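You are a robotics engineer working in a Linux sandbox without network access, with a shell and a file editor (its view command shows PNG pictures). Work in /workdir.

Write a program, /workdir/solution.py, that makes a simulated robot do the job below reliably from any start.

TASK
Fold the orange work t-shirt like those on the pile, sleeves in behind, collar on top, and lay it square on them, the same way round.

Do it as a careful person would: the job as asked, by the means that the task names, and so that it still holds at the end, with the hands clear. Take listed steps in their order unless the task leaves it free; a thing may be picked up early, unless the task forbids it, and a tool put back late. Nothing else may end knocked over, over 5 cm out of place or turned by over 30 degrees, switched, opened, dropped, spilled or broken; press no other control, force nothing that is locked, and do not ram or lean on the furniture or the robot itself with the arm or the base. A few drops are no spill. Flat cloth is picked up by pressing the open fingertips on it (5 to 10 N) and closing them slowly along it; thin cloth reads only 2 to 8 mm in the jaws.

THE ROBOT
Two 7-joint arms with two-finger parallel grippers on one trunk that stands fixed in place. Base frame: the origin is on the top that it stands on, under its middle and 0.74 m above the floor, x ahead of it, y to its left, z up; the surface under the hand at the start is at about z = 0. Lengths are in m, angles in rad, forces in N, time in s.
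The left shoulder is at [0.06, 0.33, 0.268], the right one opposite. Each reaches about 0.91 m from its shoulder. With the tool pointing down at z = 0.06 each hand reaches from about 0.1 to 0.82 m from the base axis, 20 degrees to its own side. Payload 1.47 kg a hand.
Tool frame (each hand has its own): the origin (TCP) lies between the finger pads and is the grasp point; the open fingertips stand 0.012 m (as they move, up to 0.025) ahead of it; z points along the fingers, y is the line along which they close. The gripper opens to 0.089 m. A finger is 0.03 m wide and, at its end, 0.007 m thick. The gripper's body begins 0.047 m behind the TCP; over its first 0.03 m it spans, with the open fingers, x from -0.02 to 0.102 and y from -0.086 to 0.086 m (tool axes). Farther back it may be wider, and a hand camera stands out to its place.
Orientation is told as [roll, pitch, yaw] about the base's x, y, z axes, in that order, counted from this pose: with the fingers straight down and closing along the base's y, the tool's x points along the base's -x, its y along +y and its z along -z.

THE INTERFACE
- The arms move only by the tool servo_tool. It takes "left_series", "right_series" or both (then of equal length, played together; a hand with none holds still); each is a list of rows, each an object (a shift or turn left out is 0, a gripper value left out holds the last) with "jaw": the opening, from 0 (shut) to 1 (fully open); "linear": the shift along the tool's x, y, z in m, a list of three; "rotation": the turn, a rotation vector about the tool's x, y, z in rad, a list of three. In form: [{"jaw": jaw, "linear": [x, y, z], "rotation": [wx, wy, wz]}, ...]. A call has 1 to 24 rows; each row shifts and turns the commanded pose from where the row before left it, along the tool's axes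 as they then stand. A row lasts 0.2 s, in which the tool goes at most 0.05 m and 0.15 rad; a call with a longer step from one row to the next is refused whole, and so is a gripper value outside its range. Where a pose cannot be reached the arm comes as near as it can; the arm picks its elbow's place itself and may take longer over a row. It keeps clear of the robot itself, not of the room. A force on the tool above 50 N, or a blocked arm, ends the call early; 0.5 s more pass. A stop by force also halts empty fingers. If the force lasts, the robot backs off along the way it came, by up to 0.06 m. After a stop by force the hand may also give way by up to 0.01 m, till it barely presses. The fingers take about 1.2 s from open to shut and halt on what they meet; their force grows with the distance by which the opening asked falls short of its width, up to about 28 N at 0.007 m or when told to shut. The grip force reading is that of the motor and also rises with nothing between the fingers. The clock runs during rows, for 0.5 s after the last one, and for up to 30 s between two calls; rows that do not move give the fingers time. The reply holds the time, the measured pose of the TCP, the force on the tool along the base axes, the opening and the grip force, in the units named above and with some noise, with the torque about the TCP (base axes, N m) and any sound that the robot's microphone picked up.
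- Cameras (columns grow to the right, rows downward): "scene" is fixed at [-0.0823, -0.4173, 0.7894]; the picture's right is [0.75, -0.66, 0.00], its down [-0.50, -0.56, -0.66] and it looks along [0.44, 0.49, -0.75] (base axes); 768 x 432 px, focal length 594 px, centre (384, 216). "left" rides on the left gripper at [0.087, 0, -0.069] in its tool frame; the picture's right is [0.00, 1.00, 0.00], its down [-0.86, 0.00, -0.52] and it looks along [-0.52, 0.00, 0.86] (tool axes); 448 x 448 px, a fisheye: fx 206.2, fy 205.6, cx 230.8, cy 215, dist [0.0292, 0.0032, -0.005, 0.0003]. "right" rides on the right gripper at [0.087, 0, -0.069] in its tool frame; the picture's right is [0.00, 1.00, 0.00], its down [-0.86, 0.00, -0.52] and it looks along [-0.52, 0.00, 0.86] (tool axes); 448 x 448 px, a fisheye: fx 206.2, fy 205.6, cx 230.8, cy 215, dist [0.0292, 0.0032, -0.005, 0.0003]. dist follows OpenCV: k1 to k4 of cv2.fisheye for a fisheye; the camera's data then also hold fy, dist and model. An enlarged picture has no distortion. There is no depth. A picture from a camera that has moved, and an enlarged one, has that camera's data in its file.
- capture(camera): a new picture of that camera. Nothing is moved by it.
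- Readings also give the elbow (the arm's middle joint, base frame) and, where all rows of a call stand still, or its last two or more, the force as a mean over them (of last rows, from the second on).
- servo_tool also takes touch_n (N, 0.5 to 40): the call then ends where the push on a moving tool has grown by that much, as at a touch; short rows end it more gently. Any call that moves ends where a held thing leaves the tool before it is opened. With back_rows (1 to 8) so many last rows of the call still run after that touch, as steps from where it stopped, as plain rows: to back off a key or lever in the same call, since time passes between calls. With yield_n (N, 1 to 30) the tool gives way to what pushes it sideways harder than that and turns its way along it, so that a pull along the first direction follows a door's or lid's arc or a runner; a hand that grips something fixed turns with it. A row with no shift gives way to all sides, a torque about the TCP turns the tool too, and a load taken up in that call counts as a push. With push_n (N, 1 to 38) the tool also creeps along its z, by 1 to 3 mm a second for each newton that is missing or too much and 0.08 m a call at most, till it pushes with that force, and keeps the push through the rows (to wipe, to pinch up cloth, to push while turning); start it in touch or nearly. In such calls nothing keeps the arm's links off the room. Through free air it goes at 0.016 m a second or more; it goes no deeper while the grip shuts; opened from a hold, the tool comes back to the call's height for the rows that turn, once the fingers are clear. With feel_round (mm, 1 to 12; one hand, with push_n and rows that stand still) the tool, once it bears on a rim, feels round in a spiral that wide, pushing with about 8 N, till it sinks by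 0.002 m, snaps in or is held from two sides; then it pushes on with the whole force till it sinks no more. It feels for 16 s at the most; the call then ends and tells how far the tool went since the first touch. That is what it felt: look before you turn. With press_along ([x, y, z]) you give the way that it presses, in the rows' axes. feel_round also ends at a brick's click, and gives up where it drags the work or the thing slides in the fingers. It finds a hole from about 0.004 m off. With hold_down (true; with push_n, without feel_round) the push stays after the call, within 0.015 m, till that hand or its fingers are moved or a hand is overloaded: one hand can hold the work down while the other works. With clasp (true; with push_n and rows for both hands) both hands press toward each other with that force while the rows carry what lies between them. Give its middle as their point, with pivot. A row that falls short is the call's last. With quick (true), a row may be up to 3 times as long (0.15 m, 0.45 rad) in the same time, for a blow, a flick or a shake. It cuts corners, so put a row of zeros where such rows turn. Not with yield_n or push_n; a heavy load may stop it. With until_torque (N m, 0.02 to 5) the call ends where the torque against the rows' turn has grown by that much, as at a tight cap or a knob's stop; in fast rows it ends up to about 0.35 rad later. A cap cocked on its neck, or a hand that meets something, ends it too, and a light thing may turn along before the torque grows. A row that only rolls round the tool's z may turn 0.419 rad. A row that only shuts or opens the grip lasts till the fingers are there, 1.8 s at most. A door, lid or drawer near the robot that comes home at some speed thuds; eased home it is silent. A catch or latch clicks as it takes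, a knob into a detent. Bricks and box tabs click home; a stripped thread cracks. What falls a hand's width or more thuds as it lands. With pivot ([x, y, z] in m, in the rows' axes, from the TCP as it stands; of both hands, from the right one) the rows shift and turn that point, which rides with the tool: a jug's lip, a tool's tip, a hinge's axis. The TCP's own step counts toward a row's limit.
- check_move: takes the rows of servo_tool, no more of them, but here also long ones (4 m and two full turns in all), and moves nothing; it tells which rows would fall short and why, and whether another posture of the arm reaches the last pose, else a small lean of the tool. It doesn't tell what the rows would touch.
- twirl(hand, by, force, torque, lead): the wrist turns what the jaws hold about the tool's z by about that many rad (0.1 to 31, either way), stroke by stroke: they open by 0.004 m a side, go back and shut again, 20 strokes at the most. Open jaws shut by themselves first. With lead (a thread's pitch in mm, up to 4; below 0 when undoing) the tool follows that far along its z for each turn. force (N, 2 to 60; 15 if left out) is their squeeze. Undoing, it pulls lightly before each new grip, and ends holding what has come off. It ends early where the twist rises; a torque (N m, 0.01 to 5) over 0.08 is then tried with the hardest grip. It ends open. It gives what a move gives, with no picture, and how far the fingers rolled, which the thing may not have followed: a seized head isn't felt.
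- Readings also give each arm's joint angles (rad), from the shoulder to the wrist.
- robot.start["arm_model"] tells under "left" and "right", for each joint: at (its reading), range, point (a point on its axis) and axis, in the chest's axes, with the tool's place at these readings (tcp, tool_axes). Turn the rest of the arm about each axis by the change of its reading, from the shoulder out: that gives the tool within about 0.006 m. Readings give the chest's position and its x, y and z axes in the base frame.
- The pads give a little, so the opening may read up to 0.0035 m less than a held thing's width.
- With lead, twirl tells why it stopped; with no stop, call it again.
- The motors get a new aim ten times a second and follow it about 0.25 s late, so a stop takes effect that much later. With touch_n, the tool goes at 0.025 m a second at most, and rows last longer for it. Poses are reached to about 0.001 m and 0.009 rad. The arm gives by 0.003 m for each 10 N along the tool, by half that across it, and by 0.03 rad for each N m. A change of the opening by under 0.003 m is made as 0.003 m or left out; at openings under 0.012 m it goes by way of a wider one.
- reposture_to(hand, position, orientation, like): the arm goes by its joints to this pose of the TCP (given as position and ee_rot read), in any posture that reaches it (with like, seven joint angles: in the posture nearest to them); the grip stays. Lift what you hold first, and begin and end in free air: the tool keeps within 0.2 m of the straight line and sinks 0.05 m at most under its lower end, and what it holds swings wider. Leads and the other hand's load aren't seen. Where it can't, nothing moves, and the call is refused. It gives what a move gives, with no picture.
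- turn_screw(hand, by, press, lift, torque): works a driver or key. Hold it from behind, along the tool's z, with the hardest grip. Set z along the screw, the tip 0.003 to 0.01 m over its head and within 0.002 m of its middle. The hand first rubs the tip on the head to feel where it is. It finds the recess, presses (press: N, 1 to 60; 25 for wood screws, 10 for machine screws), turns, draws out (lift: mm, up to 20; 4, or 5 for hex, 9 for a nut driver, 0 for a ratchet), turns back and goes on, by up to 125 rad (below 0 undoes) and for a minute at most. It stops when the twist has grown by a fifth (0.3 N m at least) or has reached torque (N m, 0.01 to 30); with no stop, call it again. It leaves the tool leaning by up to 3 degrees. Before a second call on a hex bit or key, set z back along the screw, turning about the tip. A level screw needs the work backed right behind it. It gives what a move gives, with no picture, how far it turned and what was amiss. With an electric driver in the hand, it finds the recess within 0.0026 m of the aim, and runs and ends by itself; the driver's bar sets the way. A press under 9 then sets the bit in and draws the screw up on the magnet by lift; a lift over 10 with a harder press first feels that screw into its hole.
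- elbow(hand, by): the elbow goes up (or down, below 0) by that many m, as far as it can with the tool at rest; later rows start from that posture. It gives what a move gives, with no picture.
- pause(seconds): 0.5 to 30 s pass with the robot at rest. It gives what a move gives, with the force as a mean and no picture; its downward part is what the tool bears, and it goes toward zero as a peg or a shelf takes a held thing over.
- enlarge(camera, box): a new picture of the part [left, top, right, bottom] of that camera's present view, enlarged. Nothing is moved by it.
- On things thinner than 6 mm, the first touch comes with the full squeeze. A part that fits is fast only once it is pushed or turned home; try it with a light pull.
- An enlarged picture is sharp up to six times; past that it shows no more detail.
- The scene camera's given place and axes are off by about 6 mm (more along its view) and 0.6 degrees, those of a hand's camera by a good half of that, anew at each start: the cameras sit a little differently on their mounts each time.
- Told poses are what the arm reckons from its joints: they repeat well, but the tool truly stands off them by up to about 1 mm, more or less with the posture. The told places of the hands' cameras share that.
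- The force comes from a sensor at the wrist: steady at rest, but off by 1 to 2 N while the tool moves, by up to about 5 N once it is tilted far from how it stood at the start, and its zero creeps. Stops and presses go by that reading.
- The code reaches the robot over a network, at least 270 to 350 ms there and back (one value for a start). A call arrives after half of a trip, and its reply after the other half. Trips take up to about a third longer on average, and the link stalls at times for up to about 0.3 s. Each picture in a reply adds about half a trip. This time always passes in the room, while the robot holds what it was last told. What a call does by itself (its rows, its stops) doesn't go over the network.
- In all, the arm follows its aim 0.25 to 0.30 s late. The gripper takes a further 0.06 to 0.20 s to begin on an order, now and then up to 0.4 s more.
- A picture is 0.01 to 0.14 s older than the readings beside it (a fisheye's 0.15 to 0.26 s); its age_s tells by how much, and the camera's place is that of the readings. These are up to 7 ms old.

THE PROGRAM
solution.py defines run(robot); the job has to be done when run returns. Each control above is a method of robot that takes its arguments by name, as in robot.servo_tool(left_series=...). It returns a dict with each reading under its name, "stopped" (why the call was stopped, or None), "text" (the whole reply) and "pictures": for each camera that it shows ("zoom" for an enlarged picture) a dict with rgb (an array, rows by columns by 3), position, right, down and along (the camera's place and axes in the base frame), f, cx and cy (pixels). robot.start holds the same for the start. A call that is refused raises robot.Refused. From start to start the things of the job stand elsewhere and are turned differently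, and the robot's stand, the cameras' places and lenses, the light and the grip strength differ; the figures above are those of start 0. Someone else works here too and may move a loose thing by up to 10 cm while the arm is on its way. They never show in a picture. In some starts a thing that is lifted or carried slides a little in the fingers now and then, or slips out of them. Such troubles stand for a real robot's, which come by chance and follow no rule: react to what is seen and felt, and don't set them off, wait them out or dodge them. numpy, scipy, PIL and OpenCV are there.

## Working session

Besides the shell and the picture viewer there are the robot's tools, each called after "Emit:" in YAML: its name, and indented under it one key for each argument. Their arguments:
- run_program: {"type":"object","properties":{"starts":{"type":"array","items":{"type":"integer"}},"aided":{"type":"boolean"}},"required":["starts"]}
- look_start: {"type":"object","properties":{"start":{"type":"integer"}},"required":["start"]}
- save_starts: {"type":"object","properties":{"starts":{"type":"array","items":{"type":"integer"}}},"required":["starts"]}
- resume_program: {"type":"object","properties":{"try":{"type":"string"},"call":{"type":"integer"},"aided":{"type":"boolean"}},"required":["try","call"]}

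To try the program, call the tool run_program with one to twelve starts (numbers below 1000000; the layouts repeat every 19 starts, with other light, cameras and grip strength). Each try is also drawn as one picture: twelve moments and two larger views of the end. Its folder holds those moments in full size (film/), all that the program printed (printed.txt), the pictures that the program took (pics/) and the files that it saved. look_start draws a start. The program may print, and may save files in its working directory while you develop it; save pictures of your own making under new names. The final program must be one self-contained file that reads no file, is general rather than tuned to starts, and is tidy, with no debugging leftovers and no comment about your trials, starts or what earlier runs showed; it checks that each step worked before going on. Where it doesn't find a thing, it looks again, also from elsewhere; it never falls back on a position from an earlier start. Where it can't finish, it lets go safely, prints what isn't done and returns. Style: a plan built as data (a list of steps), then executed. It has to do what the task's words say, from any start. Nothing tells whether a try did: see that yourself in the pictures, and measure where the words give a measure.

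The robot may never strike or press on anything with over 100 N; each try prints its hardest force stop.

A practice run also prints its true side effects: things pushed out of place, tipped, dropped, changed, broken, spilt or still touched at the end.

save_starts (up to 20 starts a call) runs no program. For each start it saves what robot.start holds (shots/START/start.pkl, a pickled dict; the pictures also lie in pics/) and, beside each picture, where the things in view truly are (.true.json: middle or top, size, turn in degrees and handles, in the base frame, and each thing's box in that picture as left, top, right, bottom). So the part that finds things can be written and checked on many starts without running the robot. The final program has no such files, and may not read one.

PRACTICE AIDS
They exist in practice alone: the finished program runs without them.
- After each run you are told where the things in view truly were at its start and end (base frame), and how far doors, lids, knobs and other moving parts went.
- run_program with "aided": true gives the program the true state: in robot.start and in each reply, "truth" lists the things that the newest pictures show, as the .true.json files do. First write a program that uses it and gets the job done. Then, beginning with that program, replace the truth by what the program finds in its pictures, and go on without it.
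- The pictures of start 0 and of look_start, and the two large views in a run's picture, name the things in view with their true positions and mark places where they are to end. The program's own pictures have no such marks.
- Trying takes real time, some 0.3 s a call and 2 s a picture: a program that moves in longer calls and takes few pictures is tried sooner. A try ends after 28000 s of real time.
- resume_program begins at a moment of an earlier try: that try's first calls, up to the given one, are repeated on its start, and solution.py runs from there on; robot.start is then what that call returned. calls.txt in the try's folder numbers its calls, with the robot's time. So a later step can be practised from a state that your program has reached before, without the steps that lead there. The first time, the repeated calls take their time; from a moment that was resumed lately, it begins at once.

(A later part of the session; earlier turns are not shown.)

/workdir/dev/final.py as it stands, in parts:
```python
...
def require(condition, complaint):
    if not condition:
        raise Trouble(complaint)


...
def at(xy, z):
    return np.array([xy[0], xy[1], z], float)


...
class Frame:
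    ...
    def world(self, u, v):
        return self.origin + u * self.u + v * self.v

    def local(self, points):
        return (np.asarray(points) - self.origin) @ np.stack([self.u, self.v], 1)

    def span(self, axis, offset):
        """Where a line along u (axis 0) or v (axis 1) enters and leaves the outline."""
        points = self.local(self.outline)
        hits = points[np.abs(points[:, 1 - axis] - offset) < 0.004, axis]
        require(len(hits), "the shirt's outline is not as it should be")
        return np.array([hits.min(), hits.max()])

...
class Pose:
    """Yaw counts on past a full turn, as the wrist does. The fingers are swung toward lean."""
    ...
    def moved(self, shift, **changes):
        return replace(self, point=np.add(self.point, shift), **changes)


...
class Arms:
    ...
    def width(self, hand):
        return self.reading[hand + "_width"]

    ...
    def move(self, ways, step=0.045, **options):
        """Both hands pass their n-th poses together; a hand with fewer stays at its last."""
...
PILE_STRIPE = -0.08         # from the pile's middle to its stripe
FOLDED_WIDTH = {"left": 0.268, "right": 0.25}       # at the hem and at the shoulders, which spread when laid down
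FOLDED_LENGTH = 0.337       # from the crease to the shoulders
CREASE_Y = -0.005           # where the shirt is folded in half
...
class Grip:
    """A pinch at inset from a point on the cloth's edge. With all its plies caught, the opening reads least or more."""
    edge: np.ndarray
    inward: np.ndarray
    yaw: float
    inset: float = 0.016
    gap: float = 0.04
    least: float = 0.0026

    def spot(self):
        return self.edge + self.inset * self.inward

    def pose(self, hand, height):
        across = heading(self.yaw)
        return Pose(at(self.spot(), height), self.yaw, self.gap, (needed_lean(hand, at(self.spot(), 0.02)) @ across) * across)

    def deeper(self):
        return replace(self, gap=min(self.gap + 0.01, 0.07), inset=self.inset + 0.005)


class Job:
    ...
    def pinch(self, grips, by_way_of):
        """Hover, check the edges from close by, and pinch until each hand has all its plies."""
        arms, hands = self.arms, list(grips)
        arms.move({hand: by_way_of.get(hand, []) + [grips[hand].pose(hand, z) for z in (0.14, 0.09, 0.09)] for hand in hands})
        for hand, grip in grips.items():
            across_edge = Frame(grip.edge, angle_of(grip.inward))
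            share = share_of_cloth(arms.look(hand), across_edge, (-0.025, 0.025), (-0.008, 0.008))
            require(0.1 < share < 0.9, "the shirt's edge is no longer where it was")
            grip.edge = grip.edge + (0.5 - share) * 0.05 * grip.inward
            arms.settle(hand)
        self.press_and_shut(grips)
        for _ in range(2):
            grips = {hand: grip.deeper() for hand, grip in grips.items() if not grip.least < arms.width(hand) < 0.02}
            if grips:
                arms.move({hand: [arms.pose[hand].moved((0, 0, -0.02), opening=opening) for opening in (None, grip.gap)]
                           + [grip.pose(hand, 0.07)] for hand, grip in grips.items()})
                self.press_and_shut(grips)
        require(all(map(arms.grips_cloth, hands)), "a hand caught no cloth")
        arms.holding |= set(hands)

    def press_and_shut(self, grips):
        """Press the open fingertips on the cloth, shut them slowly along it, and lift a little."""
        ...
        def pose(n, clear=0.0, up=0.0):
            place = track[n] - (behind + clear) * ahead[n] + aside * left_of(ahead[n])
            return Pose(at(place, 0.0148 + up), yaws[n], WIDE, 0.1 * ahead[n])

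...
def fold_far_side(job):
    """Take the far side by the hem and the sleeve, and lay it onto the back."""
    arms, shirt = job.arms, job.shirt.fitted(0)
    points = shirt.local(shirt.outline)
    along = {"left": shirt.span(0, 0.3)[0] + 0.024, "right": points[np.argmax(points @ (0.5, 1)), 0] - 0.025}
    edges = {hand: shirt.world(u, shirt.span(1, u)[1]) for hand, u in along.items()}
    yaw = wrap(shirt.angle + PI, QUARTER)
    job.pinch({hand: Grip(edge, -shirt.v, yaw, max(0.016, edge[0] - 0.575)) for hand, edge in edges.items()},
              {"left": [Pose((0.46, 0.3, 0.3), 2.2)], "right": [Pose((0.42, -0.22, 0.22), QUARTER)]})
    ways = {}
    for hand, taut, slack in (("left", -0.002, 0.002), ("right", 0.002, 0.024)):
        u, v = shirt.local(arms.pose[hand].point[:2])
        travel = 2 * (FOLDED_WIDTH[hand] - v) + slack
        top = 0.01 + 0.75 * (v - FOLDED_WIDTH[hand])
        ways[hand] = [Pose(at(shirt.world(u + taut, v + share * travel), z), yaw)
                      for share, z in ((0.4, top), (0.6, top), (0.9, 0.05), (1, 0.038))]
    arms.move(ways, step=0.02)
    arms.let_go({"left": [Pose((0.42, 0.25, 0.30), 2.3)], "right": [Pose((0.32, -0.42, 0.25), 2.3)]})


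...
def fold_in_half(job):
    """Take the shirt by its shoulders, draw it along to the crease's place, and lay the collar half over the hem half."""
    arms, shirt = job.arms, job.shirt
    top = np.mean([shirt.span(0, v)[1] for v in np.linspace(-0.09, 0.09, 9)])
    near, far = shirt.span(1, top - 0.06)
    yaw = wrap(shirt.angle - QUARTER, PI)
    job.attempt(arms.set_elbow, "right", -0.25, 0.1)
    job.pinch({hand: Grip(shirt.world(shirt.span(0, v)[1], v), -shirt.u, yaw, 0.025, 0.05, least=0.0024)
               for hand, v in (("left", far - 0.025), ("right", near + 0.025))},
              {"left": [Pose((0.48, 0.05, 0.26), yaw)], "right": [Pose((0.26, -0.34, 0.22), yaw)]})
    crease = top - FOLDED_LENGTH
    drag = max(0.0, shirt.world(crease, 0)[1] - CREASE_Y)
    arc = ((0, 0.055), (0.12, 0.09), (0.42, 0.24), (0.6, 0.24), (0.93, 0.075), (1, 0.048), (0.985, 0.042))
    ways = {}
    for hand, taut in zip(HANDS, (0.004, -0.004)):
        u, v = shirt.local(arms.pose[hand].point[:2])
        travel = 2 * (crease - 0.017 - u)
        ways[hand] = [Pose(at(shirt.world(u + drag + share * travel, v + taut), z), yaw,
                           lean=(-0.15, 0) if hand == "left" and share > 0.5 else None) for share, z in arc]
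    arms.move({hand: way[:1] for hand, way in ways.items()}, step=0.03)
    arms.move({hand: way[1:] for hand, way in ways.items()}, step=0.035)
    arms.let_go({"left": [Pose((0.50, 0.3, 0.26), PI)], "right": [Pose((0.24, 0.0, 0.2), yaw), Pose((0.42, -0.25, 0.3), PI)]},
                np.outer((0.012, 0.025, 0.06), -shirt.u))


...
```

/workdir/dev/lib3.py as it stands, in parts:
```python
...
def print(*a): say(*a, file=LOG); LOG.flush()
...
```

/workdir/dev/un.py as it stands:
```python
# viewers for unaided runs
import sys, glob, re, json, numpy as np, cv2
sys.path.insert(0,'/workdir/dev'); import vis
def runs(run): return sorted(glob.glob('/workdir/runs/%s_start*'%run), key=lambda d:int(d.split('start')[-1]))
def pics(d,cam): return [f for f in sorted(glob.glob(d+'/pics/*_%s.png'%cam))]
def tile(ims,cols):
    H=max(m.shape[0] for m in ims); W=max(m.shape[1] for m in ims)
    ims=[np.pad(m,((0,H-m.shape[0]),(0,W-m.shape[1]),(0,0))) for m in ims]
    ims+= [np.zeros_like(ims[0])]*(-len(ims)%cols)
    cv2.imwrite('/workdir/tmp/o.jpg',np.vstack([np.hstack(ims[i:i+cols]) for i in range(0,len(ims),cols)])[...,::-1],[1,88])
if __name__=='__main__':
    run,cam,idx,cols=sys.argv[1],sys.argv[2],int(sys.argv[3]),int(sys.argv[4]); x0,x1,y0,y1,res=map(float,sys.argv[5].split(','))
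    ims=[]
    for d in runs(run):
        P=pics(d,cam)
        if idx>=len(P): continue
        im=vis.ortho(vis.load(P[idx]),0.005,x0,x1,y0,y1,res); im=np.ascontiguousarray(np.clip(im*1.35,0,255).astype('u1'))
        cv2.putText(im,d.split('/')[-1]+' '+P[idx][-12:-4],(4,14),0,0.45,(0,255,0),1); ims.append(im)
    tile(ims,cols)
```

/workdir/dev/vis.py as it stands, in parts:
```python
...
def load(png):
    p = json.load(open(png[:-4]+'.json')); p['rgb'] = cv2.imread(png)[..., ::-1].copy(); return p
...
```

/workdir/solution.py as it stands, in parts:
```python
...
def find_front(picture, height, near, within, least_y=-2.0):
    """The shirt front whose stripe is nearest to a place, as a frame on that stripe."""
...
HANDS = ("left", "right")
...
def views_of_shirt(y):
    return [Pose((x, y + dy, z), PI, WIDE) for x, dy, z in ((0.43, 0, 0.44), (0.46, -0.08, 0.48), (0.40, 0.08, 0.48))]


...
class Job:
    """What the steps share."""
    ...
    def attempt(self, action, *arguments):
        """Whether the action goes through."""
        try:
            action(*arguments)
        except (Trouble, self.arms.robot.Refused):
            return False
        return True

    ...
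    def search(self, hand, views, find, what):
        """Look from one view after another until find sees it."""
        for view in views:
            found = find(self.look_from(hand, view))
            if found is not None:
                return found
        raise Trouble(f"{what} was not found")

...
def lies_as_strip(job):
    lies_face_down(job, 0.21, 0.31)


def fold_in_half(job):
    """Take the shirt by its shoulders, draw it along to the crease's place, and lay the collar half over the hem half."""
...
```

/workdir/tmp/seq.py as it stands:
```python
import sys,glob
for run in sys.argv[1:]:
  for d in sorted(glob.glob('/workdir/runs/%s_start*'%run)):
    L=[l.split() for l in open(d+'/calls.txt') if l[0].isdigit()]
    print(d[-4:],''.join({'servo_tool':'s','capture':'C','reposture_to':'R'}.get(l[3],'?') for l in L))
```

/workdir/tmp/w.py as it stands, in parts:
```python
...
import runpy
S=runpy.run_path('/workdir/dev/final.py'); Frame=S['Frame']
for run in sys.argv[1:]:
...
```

```bash
cd /workdir; python3 - <<'E'
s=open('dev/final.py').read()
def rep(a,b):
    global s
    assert s.count(a)==1,a
    s=s.replace(a,b)
rep('''    least: float = 0.0026
''','''    least: float = 0.0026
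    gathered: float = 0.0       # the cloth that further pinches at this place draw in
''')
rep('''        return replace(self, gap=min(self.gap + 0.01, 0.07), inset=self.inset + 0.005)
''','''        gap = min(self.gap + 0.01, 0.07)
        return replace(self, gap=gap, inset=self.inset + 0.005, gathered=self.gathered + gap / 2)
''')
rep('''        """Hover, check the edges from close by, and pinch until each hand has all its plies."""''',
'''        """Hover, check the edges from close by, and pinch until each hand has all its plies. Gives the grips as made."""''')
rep('''            grips = {hand: grip.deeper() for hand, grip in grips.items() if not grip.least < arms.width(hand) < 0.02}
            if grips:
                arms.move({hand: [arms.pose[hand].moved((0, 0, -0.02), opening=opening) for opening in (None, grip.gap)]
                           + [grip.pose(hand, 0.07)] for hand, grip in grips.items()})
                self.press_and_shut(grips)
        require(all(map(arms.grips_cloth, hands)), "a hand caught no cloth")
        arms.holding |= set(hands)
''','''            again = {hand: grip.deeper() for hand, grip in grips.items() if not grip.least < arms.width(hand) < 0.02}
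            if again:
                arms.move({hand: [arms.pose[hand].moved((0, 0, -0.02), opening=opening) for opening in (None, grip.gap)]
                           + [grip.pose(hand, 0.07)] for hand, grip in again.items()})
                self.press_and_shut(again)
                grips = {**grips, **again}
        require(all(map(arms.grips_cloth, hands)), "a hand caught no cloth")
        arms.holding |= set(hands)
        return grips
''')
rep('''    job.pinch({hand: Grip(shirt.world(shirt.span(0, v)[1], v), -shirt.u, yaw, 0.025, 0.05, least=0.0024)
               for hand, v in (("left", far - 0.025), ("right", near + 0.025))},
              {"left": [Pose((0.48, 0.05, 0.26), yaw)], "right": [Pose((0.26, -0.34, 0.22), yaw)]})
''','''    grips = job.pinch({hand: Grip(shirt.world(shirt.span(0, v)[1], v), -shirt.u, yaw, 0.025, 0.05, least=0.0024)
                       for hand, v in (("left", far - 0.025), ("right", near + 0.025))},
                      {"left": [Pose((0.48, 0.05, 0.26), yaw)], "right": [Pose((0.26, -0.34, 0.22), yaw)]})
''')
rep('''        u, v = shirt.local(arms.pose[hand].point[:2])
        travel = 2 * (crease - 0.017 - u)
        ways[hand] = [Pose(at(shirt.world(u + drag + share * travel, v + taut), z), yaw,
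''','''        gathered = grips[hand].gathered
        u, v = shirt.local(arms.pose[hand].point[:2]) - (gathered, 0)
        travel = 2 * (crease - 0.017 - u)
        ways[hand] = [Pose(at(shirt.world(u + drag + share * travel, v + taut), min(z, 0.24 - gathered)), yaw,
''')
rep('''FOLDED_WIDTH = {"left": 0.268, "right": 0.25}       #''','''FOLDED_WIDTH = {"left": 0.268, "right": 0.244}      #''')
open('dev/final_045.py','w').write(s)
E
diff dev/final.py dev/final_045.py; (cat dev/final_045.py; echo "T={}"; cat dev/dbg.py; echo "KEYS={}; VARIANTS=[{}]") > solution.py; cd tmp/m; timeout 300 python3 ../../dev/mock7.py 026 9 0 2>&1 | tail -8; cd ../..; cp dev/final.py solution.py; sed -n 44,62p runs/044_start2111/calls.txt; sed -n 44,62p runs/044_start2107/calls.txt
```

```text
383c383
< FOLDED_WIDTH = {"left": 0.268, "right": 0.25}       # at the hem and at the shoulders, which spread when laid down
---
> FOLDED_WIDTH = {"left": 0.268, "right": 0.244}      # at the hem and at the shoulders, which spread when laid down
411a412
>     gathered: float = 0.0       # the cloth that further pinches at this place draw in
421c422,423
<         return replace(self, gap=min(self.gap + 0.01, 0.07), inset=self.inset + 0.005)
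---
>         gap = min(self.gap + 0.01, 0.07)
>         return replace(self, gap=gap, inset=self.inset + 0.005, gathered=self.gathered + gap / 2)
481c483
<         """Hover, check the edges from close by, and pinch until each hand has all its plies."""
---
>         """Hover, check the edges from close by, and pinch until each hand has all its plies. Gives the grips as made."""
492,493c494,495
<             grips = {hand: grip.deeper() for hand, grip in grips.items() if not grip.least < arms.width(hand) < 0.02}
<             if grips:
---
>             again = {hand: grip.deeper() for hand, grip in grips.items() if not grip.least < arms.width(hand) < 0.02}
>             if again:
495,496c497,499
<                            + [grip.pose(hand, 0.07)] for hand, grip in grips.items()})
<                 self.press_and_shut(grips)
---
>                            + [grip.pose(hand, 0.07)] for hand, grip in again.items()})
>                 self.press_and_shut(again)
>                 grips = {**grips, **again}
498a502
>         return grips
686,688c690,692
<     job.pinch({hand: Grip(shirt.world(shirt.span(0, v)[1], v), -shirt.u, yaw, 0.025, 0.05, least=0.0024)
<                for hand, v in (("left", far - 0.025), ("right", near + 0.025))},
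<               {"left": [Pose((0.48, 0.05, 0.26), yaw)], "right": [Pose((0.26, -0.34, 0.22), yaw)]})
---
>     grips = job.pinch({hand: Grip(shirt.world(shirt.span(0, v)[1], v), -shirt.u, yaw, 0.025, 0.05, least=0.0024)
>                        for hand, v in (("left", far - 0.025), ("right", near + 0.025))},
>                       {"left": [Pose((0.48, 0.05, 0.26), yaw)], "right": [Pose((0.26, -0.34, 0.22), yaw)]})
694c698,699
<         u, v = shirt.local(arms.pose[hand].point[:2])
---
>         gathered = grips[hand].gathered
>         u, v = shirt.local(arms.pose[hand].point[:2]) - (gathered, 0)
696c701
<         ways[hand] = [Pose(at(shirt.world(u + drag + share * travel, v + taut), z), yaw,
---
>         ways[hand] = [Pose(at(shirt.world(u + drag + share * travel, v + taut), min(z, 0.24 - gathered)), yaw,
SEEN see_front [0.184, -0.701] 5.9 deg box [-0.09, -0.136] [0.257, 0.136]
SEEN see_pile [0.264, -0.693] 5.9 deg box [-0.17, -0.136] [0.177, 0.136]
SEEN see_front [0.184, -0.701] 5.9 deg box [-0.09, -0.136] [0.257, 0.136]
SEEN see_pile [0.264, -0.693] 5.9 deg box [-0.17, -0.136] [0.177, 0.136]
SEEN see_front [0.346, 0.136] 90.2 deg box [-0.107, -0.197] [0.244, 0.129]
PINCH {'left': ([0.265, 0.05], 'fix 0.000', [-0.085, 0.081]), 'right': ([0.449, 0.048], 'fix 0.000', [-0.088, -0.103])}
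SEEN see_front [0.315, -0.201] -0.9 deg box [-0.103, -0.15] [0.263, 0.139]

44 127.0 s capture
45 129.0 s reposture_to
46 130.2 s reposture_to
47 134.3 s servo_tool
48 134.8 s capture
49 135.3 s capture
50 137.4 s servo_tool
51 146.2 s servo_tool
52 148.7 s servo_tool
53 150.6 s servo_tool
54 155.7 s servo_tool
55 157.7 s servo_tool
56 161.2 s servo_tool
57 164.7 s servo_tool
58 170.7 s servo_tool
59 172.8 s servo_tool
60 173.2 s capture
61 176.1 s servo_tool
62 176.5 s capture
44 123.7 s capture
45 125.2 s reposture_to
46 129.3 s servo_tool
47 129.6 s capture
48 130.1 s capture
49 132.1 s servo_tool
50 140.6 s servo_tool
51 143.6 s servo_tool
52 145.5 s servo_tool
53 150.5 s servo_tool
54 152.2 s servo_tool
55 156.5 s servo_tool
56 159.9 s servo_tool
57 165.8 s servo_tool
58 167.9 s servo_tool
59 168.2 s capture
60 171.3 s servo_tool
61 171.6 s capture
62 177.1 s servo_tool
```

```bash
cd /workdir; python3 - <<'E'
s=open('dev/final_045.py').read()
a='''        self.press_and_shut(grips)
        for _ in range(2):
            again = {hand: grip.deeper() for hand, grip in grips.items() if'''
assert s.count(a)==1
s=s.replace(a,'''        self.press_and_shut(grips)
        again = grips
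        for _ in range(2):
            again = {hand: grip.deeper() for hand, grip in again.items() if''')
open('dev/final_045.py','w').write(s)
E
cat > dev/force.py <<'E'


# ================= practice wrapper: half fold with a second pinch
def run(robot):
    job = Job(robot); count = [0]
    shut, width = job.press_and_shut, job.arms.width
    def counted(grips):
        shut(grips); count[0] += 1; print("pinch", list(grips), [width(h) for h in HANDS])
    job.press_and_shut = counted
    job.arms.width = lambda hand: 0.002 if count[0] == 1 and hand in FORCE else width(hand)
    lies_as_strip(job)
    for hand in HANDS:
        job.attempt(job.arms.set_elbow, hand, 0.3, 0.4)
    fold_in_half(job)
    f = job.search("left", views_of_shirt(0.17), lambda p: find_front(p, 0.018, (0.36, 0.11), 0.16), "x")
    print(np.degrees(f.angle), [round(f.span(0, v)[0], 3) for v in (0.08, 0, -0.1)], f.span(0, 0)[1])
E
(cat dev/final_045.py; cat dev/force.py; echo 'FORCE=["left"]') > solution.py
```

```text
(no output)
```

Emit:
resume_program:
  try: "044_start2111"
  call: 44

```text
start 2111: the program ran to its end; ended at 181 s after 17 calls; force stops 0; side effects: none; picture: runs/045_start2111/film.png
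truly, at the start (base frame, m): orange work t-shirt middle [0.257, -0.159, 0.017], its own corners (two of the hem, then the upper outer ends) [[0.384, 0.104, 0.002], [0.033, -0.191, 0.002], [0.483, -0.314, 0.002], [0.253, -0.079, 0.07]], the middle of its top edge [0.306, -0.198, 0.04], 35% lying open; folded orange t-shirt middle [0.212, -0.626, 0.029], turned -95.0 degrees; folded orange t-shirt middle [0.217, -0.629, 0.009], turned -98.0 degrees
truly, at the end (base frame, m): orange work t-shirt middle [0.346, 0.196, 0.012], its own corners (two of the hem, then the upper outer ends) [[0.306, 0.315, 0.007], [0.41, 0.307, 0.009], [0.464, 0.183, 0.027], [0.417, 0.27, 0.019]], the middle of its top edge [0.363, 0.393, 0.002], 29% lying open
pinch ['left', 'right'] [0.0056, 0.004]
pinch ['left'] [0.0053, 0.004]
83.61146127227487 [np.float64(-0.123), np.float64(-0.124), np.float64(-0.119)] 0.22730887370557834
```

Emit:
resume_program:
  try: "044_start2107"
  call: 44

```text
start 2107: the program ran to its end; ended at 164 s after 16 calls; force stops 0; side effects: none; picture: runs/046_start2107/film.png
truly, at the start (base frame, m): orange work t-shirt middle [0.234, -0.155, 0.017], its own corners (two of the hem, then the upper outer ends) [[0.426, 0.065, 0.002], [0.009, -0.126, 0.002], [0.411, -0.364, 0.002], [0.251, -0.077, 0.07]], the middle of its top edge [0.27, -0.205, 0.04], 35% lying open; folded orange t-shirt middle [0.27, -0.658, 0.029], turned -67.0 degrees; folded orange t-shirt middle [0.269, -0.66, 0.009], turned -70.0 degrees
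truly, at the end (base frame, m): orange work t-shirt middle [0.344, 0.192, 0.012], its own corners (two of the hem, then the upper outer ends) [[0.305, 0.316, 0.005], [0.388, 0.301, 0.012], [0.457, 0.185, 0.018], [0.419, 0.255, 0.018]], the middle of its top edge [0.362, 0.39, 0.002], 28% lying open
pinch ['left', 'right'] [0.0059, 0.0038]
pinch ['left'] [0.0077, 0.0038]
83.80195674324054 [np.float64(-0.118), np.float64(-0.118), np.float64(-0.116)] 0.2349279950156632
```

```bash
cd /workdir; cat > tmp/lastfold.py <<'E'
import sys; sys.path.insert(0,'/workdir/dev')
from un import *
import runpy
S=runpy.run_path('/workdir/dev/final.py'); ims=[]
for run in sys.argv[1:]:
  for d in runs(run):
    p=vis.load(pics(d,'left')[-1]); fr=S['find_front'](p,0.018,(0.36,0.11),0.16)
    res=0.001; u,v=np.meshgrid(np.arange(0.33,-0.17,-res),np.arange(0.21,-0.21,-res),indexing='ij'); pts=fr.world(u[...,None],v[...,None])
    im=S['colours'](p,pts,0.018); im=np.ascontiguousarray(np.clip(im*(190/np.percentile(im[150:250,150:250,0],70)),0,255).astype('u1'))
    cv2.rectangle(im,(210-143,330-266),(210+143,330+106),(0,255,0),1); cv2.putText(im,d[-13:],(4,14),0,0.5,(255,255,0),1); ims.append(im)
tile(ims,min(4,len(ims)))
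E
python3 tmp/lastfold.py 045 046
```

```text
(no output)
```

View /workdir/tmp/o.jpg

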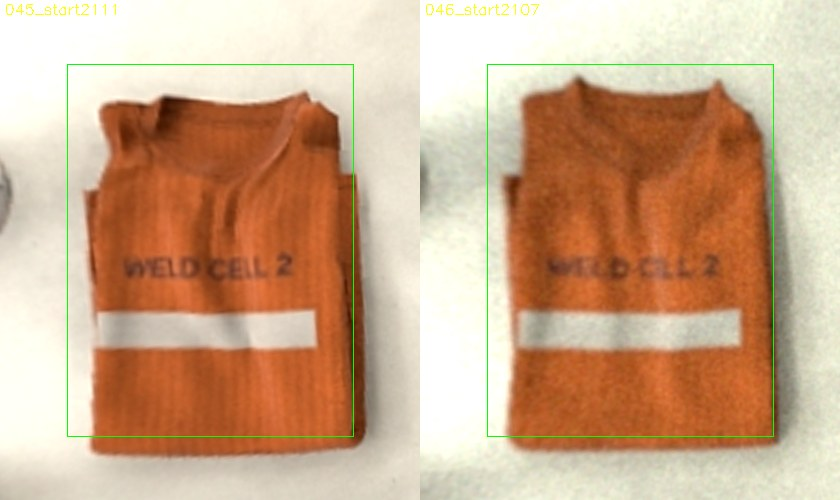

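```bash
cd /workdir; sed -i 's/^FOLDED_LENGTH = 0.337 /FOLDED_LENGTH = 0.334 /' dev/final_045.py; (cat dev/final_045.py; echo "T={}"; cat dev/dbg.py; echo "KEYS={}; VARIANTS=[{}]") > solution.py; cd tmp/m; timeout 300 python3 ../../dev/mock7.py 026 9 0 2>&1 | tail -4; cd ../..; cp dev/final_045.py dev/final.py; cp dev/final.py solution.py; python3 -m pyflakes solution.py 2>/dev/null; python3 -c "import ast;ast.parse(open('solution.py').read())"; grep -n "FOLDED_LENGTH =\|FOLDED_WIDTH =" solution.py; python3 -c "print([s%19 for s in (3040,3062,3082,3104,3129,3151,3172,3175,3209,3212,3241,3261)])"
```

```text
SEEN see_front [0.346, 0.136] 90.2 deg box [-0.107, -0.197] [0.244, 0.129]
PINCH {'left': ([0.265, 0.05], 'fix 0.000', [-0.085, 0.081]), 'right': ([0.449, 0.048], 'fix 0.000', [-0.088, -0.103])}
SEEN see_front [0.315, -0.201] -0.9 deg box [-0.103, -0.15] [0.263, 0.139]

383:FOLDED_WIDTH = {"left": 0.268, "right": 0.244}      # at the hem and at the shoulders, which spread when laid down
384:FOLDED_LENGTH = 0.334       # from the crease to the shoulders
[0, 3, 4, 7, 13, 16, 18, 2, 17, 1, 11, 12]
```

Emit:
run_program:
  starts: [3040,3062,3082,3104,3129,3151,3172,3175,3209,3212,3241,3261]

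```text
start 3040: the program ran to its end; ended at 290 s after 115 calls; force stops 0; side effects: none; picture: runs/047_start3040/film.png
truly, at the start (base frame, m): orange work t-shirt middle [0.244, -0.136, 0.017], its own corners (two of the hem, then the upper outer ends) [[0.412, 0.103, 0.002], [0.017, -0.131, 0.002], [0.442, -0.325, 0.002], [0.253, -0.057, 0.07]], the middle of its top edge [0.286, -0.182, 0.04], 35% lying open; folded orange t-shirt middle [0.266, -0.59, 0.029], turned -106.0 degrees; folded orange t-shirt middle [0.269, -0.58, 0.009], turned -109.0 degrees
truly, at the end (base frame, m): orange work t-shirt middle [0.254, -0.582, 0.051], its own corners (two of the hem, then the upper outer ends) [[0.392, -0.567, 0.047], [0.361, -0.656, 0.051], [0.275, -0.677, 0.058], [0.357, -0.621, 0.053]], the middle of its top edge [0.431, -0.631, 0.041], 30% lying open; folded orange t-shirt middle [0.264, -0.587, 0.029], turned -106.0 degrees; folded orange t-shirt middle [0.27, -0.586, 0.009], turned -108.0 degrees

start 3062: the program ran to its end; ended at 300 s after 114 calls; force stops 0; side effects: none; picture: runs/047_start3062/film.png
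truly, at the start (base frame, m): orange work t-shirt middle [0.227, -0.158, 0.017], its own corners (two of the hem, then the upper outer ends) [[0.46, 0.019, 0.002], [0.013, -0.084, 0.002], [0.359, -0.398, 0.002], [0.26, -0.085, 0.07]], the middle of its top edge [0.253, -0.215, 0.04], 35% lying open; folded orange t-shirt middle [0.208, -0.585, 0.029], turned -95.0 degrees; folded orange t-shirt middle [0.213, -0.588, 0.009], turned -97.0 degrees
truly, at the end (base frame, m): orange work t-shirt middle [0.202, -0.589, 0.051], its own corners (two of the hem, then the upper outer ends) [[0.338, -0.55, 0.054], [0.327, -0.629, 0.055], [0.28, -0.697, 0.051], [0.319, -0.615, 0.053]], the middle of its top edge [0.379, -0.6, 0.041], 29% lying open; folded orange t-shirt middle [0.208, -0.581, 0.029], turned -95.0 degrees; folded orange t-shirt middle [0.218, -0.589, 0.009], turned -95.0 degrees

start 3082: the program ran to its end; ended at 278 s after 106 calls; force stops 0; side effects: none; picture: runs/047_start3082/film.png
truly, at the start (base frame, m): orange work t-shirt middle [0.234, -0.158, 0.017], its own corners (two of the hem, then the upper outer ends) [[0.352, 0.109, 0.002], [0.011, -0.198, 0.002], [0.466, -0.305, 0.002], [0.227, -0.079, 0.07]], the middle of its top edge [0.284, -0.196, 0.04], 35% lying open; folded orange t-shirt middle [0.304, -0.689, 0.029], turned -82.0 degrees; folded orange t-shirt middle [0.307, -0.677, 0.009], turned -84.0 degrees
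truly, at the end (base frame, m): orange work t-shirt middle [0.294, -0.692, 0.053], its own corners (two of the hem, then the upper outer ends) [[0.428, -0.646, 0.052], [0.432, -0.726, 0.055], [0.345, -0.774, 0.06], [0.391, -0.702, 0.056]], the middle of its top edge [0.466, -0.661, 0.041], 28% lying open; folded orange t-shirt middle [0.306, -0.687, 0.029], turned -84.0 degrees; folded orange t-shirt middle [0.309, -0.681, 0.009], turned -85.0 degrees

start 3104: the program ran to its end; ended at 300 s after 111 calls; force stops 0; side effects: none; picture: runs/047_start3104/film.png
truly, at the start (base frame, m): orange work t-shirt middle [0.192, -0.135, 0.017], its own corners (two of the hem, then the upper outer ends) [[0.311, 0.132, 0.002], [-0.031, -0.174, 0.002], [0.423, -0.282, 0.002], [0.186, -0.055, 0.07]], the middle of its top edge [0.242, -0.172, 0.04], 35% lying open; folded orange t-shirt middle [0.229, -0.594, 0.029], turned -82.0 degrees; folded orange t-shirt middle [0.231, -0.582, 0.009], turned -85.0 degrees
truly, at the end (base frame, m): orange work t-shirt middle [0.214, -0.604, 0.051], its own corners (two of the hem, then the upper outer ends) [[0.328, -0.548, 0.045], [0.342, -0.636, 0.05], [0.287, -0.689, 0.052], [0.323, -0.55, 0.056]], the middle of its top edge [0.404, -0.58, 0.041], 30% lying open; folded orange t-shirt middle [0.228, -0.595, 0.029], turned -81.0 degrees; folded orange t-shirt middle [0.236, -0.589, 0.009], turned -83.0 degrees

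start 3129: the program ran to its end; ended at 292 s after 111 calls; force stops 0; side effects: none; picture: runs/047_start3129/film.png
truly, at the start (base frame, m): orange work t-shirt middle [0.231, -0.15, 0.017], its own corners (two of the hem, then the upper outer ends) [[0.35, 0.117, 0.002], [0.008, -0.188, 0.002], [0.462, -0.297, 0.002], [0.225, -0.07, 0.07]], the middle of its top edge [0.281, -0.187, 0.04], 35% lying open
truly, at the end (base frame, m): orange work t-shirt middle [0.291, -0.674, 0.052], its own corners (two of the hem, then the upper outer ends) [[0.44, -0.68, 0.046], [0.393, -0.722, 0.065], [0.327, -0.775, 0.05], [0.378, -0.718, 0.067]], the middle of its top edge [0.457, -0.73, 0.041], 28% lying open; folded orange t-shirt middle [0.303, -0.674, 0.029], turned -108.0 degrees; folded orange t-shirt middle [0.304, -0.669, 0.009], turned -109.0 degrees

start 3151: the program ran to its end; ended at 286 s after 106 calls; force stops 0; side effects: none; picture: runs/047_start3151/film.png
truly, at the start (base frame, m): orange work t-shirt middle [0.246, -0.125, 0.017], its own corners (two of the hem, then the upper outer ends) [[0.438, 0.095, 0.002], [0.021, -0.096, 0.002], [0.423, -0.334, 0.002], [0.263, -0.047, 0.07]], the middle of its top edge [0.282, -0.175, 0.04], 35% lying open; folded orange t-shirt middle [0.312, -0.628, 0.029], turned -82.0 degrees; folded orange t-shirt middle [0.314, -0.616, 0.009], turned -85.0 degrees
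truly, at the end (base frame, m): orange work t-shirt middle [0.309, -0.632, 0.053], its own corners (two of the hem, then the upper outer ends) [[0.444, -0.583, 0.048], [0.443, -0.667, 0.052], [0.346, -0.716, 0.065], [0.42, -0.629, 0.048]], the middle of its top edge [0.488, -0.608, 0.041], 28% lying open; folded orange t-shirt middle [0.321, -0.623, 0.029], turned -83.0 degrees; folded orange t-shirt middle [0.324, -0.617, 0.009], turned -84.0 degrees

start 3172: the program ran to its end; ended at 304 s after 113 calls; force stops 0; side effects: none; picture: runs/047_start3172/film.png
truly, at the start (base frame, m): orange work t-shirt middle [0.218, -0.139, 0.017], its own corners (two of the hem, then the upper outer ends) [[0.374, 0.108, 0.002], [-0.008, -0.146, 0.002], [0.426, -0.318, 0.002], [0.223, -0.059, 0.07]], the middle of its top edge [0.262, -0.183, 0.04], 35% lying open; folded orange t-shirt middle [0.205, -0.596, 0.029], turned -92.0 degrees; folded orange t-shirt middle [0.21, -0.596, 0.009], turned -95.0 degrees
truly, at the end (base frame, m): orange work t-shirt middle [0.192, -0.596, 0.051], its own corners (two of the hem, then the upper outer ends) [[0.33, -0.562, 0.046], [0.31, -0.654, 0.049], [0.262, -0.705, 0.055], [0.32, -0.596, 0.051]], the middle of its top edge [0.372, -0.612, 0.041], 30% lying open; folded orange t-shirt middle [0.201, -0.596, 0.029], turned -92.0 degrees; folded orange t-shirt middle [0.211, -0.601, 0.009], turned -93.0 degrees

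start 3175: the program ran to its end; ended at 301 s after 116 calls; force stops 0; side effects: none; picture: runs/047_start3175/film.png
truly, at the start (base frame, m): orange work t-shirt middle [0.257, -0.159, 0.017], its own corners (two of the hem, then the upper outer ends) [[0.384, 0.103, 0.002], [0.033, -0.191, 0.002], [0.483, -0.314, 0.002], [0.253, -0.08, 0.07]], the middle of its top edge [0.306, -0.198, 0.04], 35% lying open; folded orange t-shirt middle [0.212, -0.627, 0.029], turned -95.0 degrees; folded orange t-shirt middle [0.217, -0.629, 0.009], turned -98.0 degrees
truly, at the end (base frame, m): orange work t-shirt middle [0.204, -0.623, 0.05], its own corners (two of the hem, then the upper outer ends) [[0.344, -0.603, 0.046], [0.332, -0.705, 0.05], [0.235, -0.707, 0.056], [0.337, -0.652, 0.046]], the middle of its top edge [0.382, -0.648, 0.041], 29% lying open; folded orange t-shirt middle [0.212, -0.628, 0.029], turned -95.0 degrees; folded orange t-shirt middle [0.221, -0.636, 0.009], turned -96.0 degrees

start 3209: the program ran to its end; ended at 301 s after 112 calls; force stops 0; side effects: none; picture: runs/047_start3209/film.png
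truly, at the start (base frame, m): orange work t-shirt middle [0.233, -0.155, 0.017], its own corners (two of the hem, then the upper outer ends) [[0.426, 0.064, 0.002], [0.009, -0.126, 0.002], [0.41, -0.364, 0.002], [0.251, -0.077, 0.07]], the middle of its top edge [0.27, -0.205, 0.04], 35% lying open; folded orange t-shirt middle [0.27, -0.658, 0.029], turned -67.0 degrees; folded orange t-shirt middle [0.268, -0.66, 0.009], turned -70.0 degrees
truly, at the end (base frame, m): orange work t-shirt middle [0.252, -0.665, 0.051], its own corners (two of the hem, then the upper outer ends) [[0.348, -0.582, 0.044], [0.391, -0.678, 0.044], [0.326, -0.741, 0.055], [0.368, -0.656, 0.054]], the middle of its top edge [0.433, -0.602, 0.041], 30% lying open; folded orange t-shirt middle [0.263, -0.65, 0.029], turned -72.0 degrees; folded orange t-shirt middle [0.272, -0.653, 0.009], turned -75.0 degrees

start 3212: the program ran to its end; ended at 307 s after 115 calls; force stops 0; side effects: none; picture: runs/047_start3212/film.png
truly, at the start (base frame, m): orange work t-shirt middle [0.242, -0.158, 0.017], its own corners (two of the hem, then the upper outer ends) [[0.425, 0.069, 0.002], [0.016, -0.139, 0.002], [0.428, -0.36, 0.002], [0.256, -0.08, 0.07]], the middle of its top edge [0.281, -0.207, 0.04], 35% lying open; folded orange t-shirt middle [0.258, -0.683, 0.029], turned -94.0 degrees; folded orange t-shirt middle [0.263, -0.685, 0.009], turned -97.0 degrees
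truly, at the end (base frame, m): orange work t-shirt middle [0.249, -0.692, 0.052], its own corners (two of the hem, then the upper outer ends) [[0.389, -0.673, 0.053], [0.361, -0.751, 0.061], [0.321, -0.812, 0.049], [0.338, -0.741, 0.065]], the middle of its top edge [0.429, -0.691, 0.041], 28% lying open; folded orange t-shirt middle [0.259, -0.681, 0.029], turned -94.0 degrees; folded orange t-shirt middle [0.268, -0.687, 0.009], turned -95.0 degrees

start 3241: the program ran to its end; ended at 355 s after 129 calls; force stops 1, the hardest at 52 N; side effects: none; picture: runs/047_start3241/film.png
truly, at the start (base frame, m): orange work t-shirt middle [0.217, -0.156, 0.017], its own corners (two of the hem, then the upper outer ends) [[0.43, 0.044, 0.002], [-0.003, -0.107, 0.002], [0.374, -0.381, 0.002], [0.242, -0.08, 0.07]], the middle of its top edge [0.249, -0.21, 0.04], 35% lying open; folded orange t-shirt middle [0.184, -0.664, 0.029], turned -97.0 degrees; folded orange t-shirt middle [0.188, -0.664, 0.009], turned -100.0 degrees
truly, at the end (base frame, m): orange work t-shirt middle [0.164, -0.65, 0.052], its own corners (two of the hem, then the upper outer ends) [[0.293, -0.613, 0.048], [0.296, -0.71, 0.052], [0.199, -0.746, 0.069], [0.276, -0.682, 0.056]], the middle of its top edge [0.341, -0.674, 0.041], 29% lying open; folded orange t-shirt middle [0.181, -0.661, 0.029], turned -98.0 degrees; folded orange t-shirt middle [0.19, -0.667, 0.009], turned -98.0 degrees
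Trouble in the step 'lay the shirt on the pile': stopped in row 6 (left hand): the force on the tool passed its limit at 52 N (the readings are from after the stop); the commanded pose is now the measured one

start 3261: the program ran to its end; ended at 284 s after 107 calls; force stops 0; side effects: none; picture: runs/047_start3261/film.png
truly, at the start (base frame, m): orange work t-shirt middle [0.254, -0.155, 0.017], its own corners (two of the hem, then the upper outer ends) [[0.328, 0.128, 0.002], [0.04, -0.229, 0.002], [0.506, -0.263, 0.002], [0.235, -0.077, 0.07]], the middle of its top edge [0.309, -0.183, 0.04], 35% lying open; folded orange t-shirt middle [0.286, -0.665, 0.029], turned -99.0 degrees; folded orange t-shirt middle [0.29, -0.663, 0.009], turned -101.0 degrees
truly, at the end (base frame, m): orange work t-shirt middle [0.276, -0.672, 0.053], its own corners (two of the hem, then the upper outer ends) [[0.402, -0.668, 0.048], [0.372, -0.75, 0.052], [0.315, -0.79, 0.05], [0.35, -0.699, 0.057]], the middle of its top edge [0.46, -0.699, 0.041], 29% lying open; folded orange t-shirt middle [0.291, -0.664, 0.029], turned -98.0 degrees; folded orange t-shirt middle [0.293, -0.67, 0.009], turned -100.0 degrees
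```

```bash
cd /workdir; echo '{"3040":[0.264,-0.587,-106],"3062":[0.208,-0.581,-95],"3082":[0.306,-0.687,-84],"3104":[0.228,-0.595,-81],"3129":[0.303,-0.674,-108],"3151":[0.321,-0.623,-83],"3172":[0.201,-0.596,-92],"3175":[0.212,-0.628,-95],"3209":[0.263,-0.65,-72],"3212":[0.259,-0.681,-94],"3241":[0.181,-0.661,-98],"3261":[0.291,-0.664,-98]}' > dev/ends_047.json; python3 dev/pre.py 047; cp tmp/o.jpg tmp/pre47.jpg; python3 dev/fin.py 047; python3 tmp/seq.py 047; sed -n 78,112p runs/047_start3241/calls.txt
```

```text
3040 strip 85.3 stripe 80.9 crease(rel) 3.2 right side 5.4 left side 6.0 crease u -109 mid -23 w 261 top 250 neck -7
3062 strip 84.7 stripe 84.4 crease(rel) 0.2 right side 1.4 left side 1.5 crease u -109 mid -1 w 263 top 248 neck -10
3082 strip 85.6 stripe 84.0 crease(rel) 1.8 right side 0.9 left side 1.3 crease u -102 mid -11 w 269 top 244 neck -7
3104 strip 84.5 stripe 82.5 crease(rel) 2.4 right side 4.0 left side 3.9 crease u -112 mid -26 w 284 top 257 neck -23
3129 strip 84.8 stripe 79.4 crease(rel) 4.5 right side 5.3 left side 5.2 crease u -103 mid -25 w 268 top 228 neck -1
3151 strip 85.1 stripe 82.6 crease(rel) 2.1 right side 0.0 left side 1.5 crease u -104 mid -13 w 261 top 249 neck -12
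3172 strip 84.7 stripe 78.7 crease(rel) 3.1 right side 6.5 left side 6.9 crease u -109 mid -17 w 266 top 247 neck -10
3175 strip 85.2 stripe 81.5 crease(rel) 5.3 right side 5.4 left side 7.4 crease u -108 mid -23 w 266 top 246 neck -12
3209 strip 84.5 stripe 80.3 crease(rel) 3.3 right side 4.4 left side 4.9 crease u -114 mid -14 w 262 top 252 neck -10
3212 strip 85.4 stripe 88.6 crease(rel) -1.9 right side -4.3 left side -3.7 crease u -100 mid -13 w 268 top 247 neck -24
3241 strip 84.6 stripe 80.1 crease(rel) 5.1 right side 5.2 left side 7.6 crease u -105 mid -27 w 266 top 230 neck -21
3261 strip 85.0 stripe 86.2 crease(rel) 0.7 right side -0.8 left side -1.6 crease u -103 mid -15 w 270 top 252 neck -21
3040 cam err [ 3. -1.] u -189..188 v -138..165 at u=-.15 [134, -129] 0 [151, -137] .12 [166, -134] stripe [-80.  16.] -2.5
3062 cam err [-1.  2.] u -177..191 v -146..151 at u=-.15 [124, -132] 0 [133, -139] .12 [151, -143] stripe [-71.   1.] 2.4
3082 cam err [7. 1.] u -191..176 v -140..153 at u=-.15 [130, -136] 0 [146, -136] .12 [151, -135] stripe [-87.  17.] 1.8
3104 cam err [1. 5.] u -186..190 v -152..137 at u=-.15 [130, -146] 0 [134, -145] .12 [136, -150] stripe [-75.   6.] -3.1
3129 cam err [2. 6.] u -178..175 v -142..148 at u=-.15 [129, -125] 0 [139, -136] .12 [148, -142] stripe [-86.  19.] -2.8
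3151 cam err [ 6. -2.] u -189..180 v -149..144 at u=-.15 [127, -132] 0 [136, -143] .12 [144, -143] stripe [-88.   8.] -1.3
3172 cam err [ 6. -2.] u -186..178 v -143..155 at u=-.15 [136, -126] 0 [149, -134] .12 [156, -137] stripe [-81.  17.] -3.1
3175 cam err [5. 0.] u -178..184 v -136..159 at u=-.15 [130, -126] 0 [146, -132] .12 [160, -136] stripe [-78.  22.] -4.6
3209 cam err [0. 2.] u -193..188 v -151..143 at u=-.15 [125, -138] 0 [135, -147] .12 [142, -146] stripe [-79.  10.] -1.0
3212 cam err [2. 2.] u -180..184 v -149..139 at u=-.15 [126, -128] 0 [128, -143] .12 [139, -147] stripe [-80.  10.] -0.1
3241 cam err [-4.  1.] u -195..174 v -131..164 at u=-.15 [138, -125] 0 [153, -128] .12 [165, -129] stripe [-95.  25.] -0.3
3261 cam err [-1.  0.] u -182..185 v -147..136 at u=-.15 [124, -134] 0 [134, -140] .12 [136, -138] stripe [-78.   8.] -1.1
3040 RsCssCsssCsCsssssssCsCsCsCCsssssssCRsCCsssssCRRsCCsssssssCsCsCsCsCsssssssCsssssssCCCRsCCssssssssCCCsssssssCssssssCC
3062 RsCssCsssCsCsssssssCsCsCsCCsssssssCRsCCsssssCRsCCsssssssCsCsCsCsCsssssssCsssssssCCCRsCCssssssssCCCsssssssCssssssCC
3082 sCssCsssCsCsssssssCsCsCsCCsssssssCRsCCsssssCRsCCsssssssCsCsCsCsCsssssCssssssssCCCRsCCssssssssCCCssssssssCC
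3104 sCssCsssCsCsssssssCsCsCsCCsssssssCRsCCsssssCRsCCsssssssCsCsCsCsCssssssCsssssssCCCRsCCssssssssCCCsssssssCsssssCC
3129 sCssCsssCsCsssssssCsCsCsCCsssssssCRsCCsssssCRRsCCssssssssssCsCsCsCsCssssssCssssssssCCCRsCCssssssssCCCssssssssCC
3151 sCssCsssCsCsssssssCsCsCsCCsssssssCRsCCsssssCRsCCsssssssCsCsCsCsCsssssCsssssssCCCRsCCssssssssCCCssssssssCsC
3172 sCssCsssCsCsssssssCsCsCsCCsssssssCRsCCsssssCRsCCsssssssCsCsCsCsCsssssssCsssssssCCCRsCCssssssssCCCsssssssCssssssCC
3175 RsCssCsssCsCsssssssCsCsCsCCsssssssCRsCCsssssCRsCCsssssssCsCsCsCsCsssssssCssssssssCCCRsCCssssssssCCCssssssssCssssssCC
3209 sCssCsssCsCsssssssCsCsCsCCsssssssCRsCCsssssCRsCCsssssssCsCsCsCsCssssssCsssssssCCCRsCCssssssssCCCssssssssCsssssCC
3212 sCssCsssCsCsssssssCsCsCsCCsssssssCRsCCsssssCRsCCsssssssCsCsCsCsCsssssssCssssssssCCCRsCCssssssssCCCssssssssCssssssCC
3241 sCssCsssCsCsssssssCsCsCsCCsssssssCRsCCsssssCRsCCsssssssCsCsCsCsCsssssssCssssssssCCCRsCCsssssCCCsCsCCssssssssCCCssssssssCsssssssCC
3261 sCssCsssCsCsssssssCsCsCsCCsssssssCRsCCsssssCRsCCsssssssCsCsCsCsCssssssCssssssssCCCRsCCssssssssCCCssssssssCC
78 236.3 s servo_tool
79 239.8 s servo_tool
80 243.1 s servo_tool
81 243.5 s capture
82 244.1 s capture
83 244.8 s capture
84 247.3 s reposture_to
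85 251.1 s servo_tool
86 251.4 s capture
87 252.0 s capture
88 254.8 s servo_tool
89 258.6 s servo_tool
90 263.1 s servo_tool
91 268.4 s servo_tool
92 271.1 s servo_tool
93 271.5 s capture
94 272.1 s capture
95 272.7 s capture
96 274.1 s servo_tool
97 274.4 s capture
98 279.2 s servo_tool
99 279.6 s capture
100 280.1 s capture
101 282.9 s servo_tool
102 287.4 s servo_tool
103 290.7 s servo_tool
104 294.5 s servo_tool
105 296.6 s servo_tool
106 300.5 s servo_tool
107 305.6 s servo_tool
108 307.8 s servo_tool
109 308.1 s capture
110 308.9 s capture
111 309.4 s capture
112 313.4 s servo_tool
```

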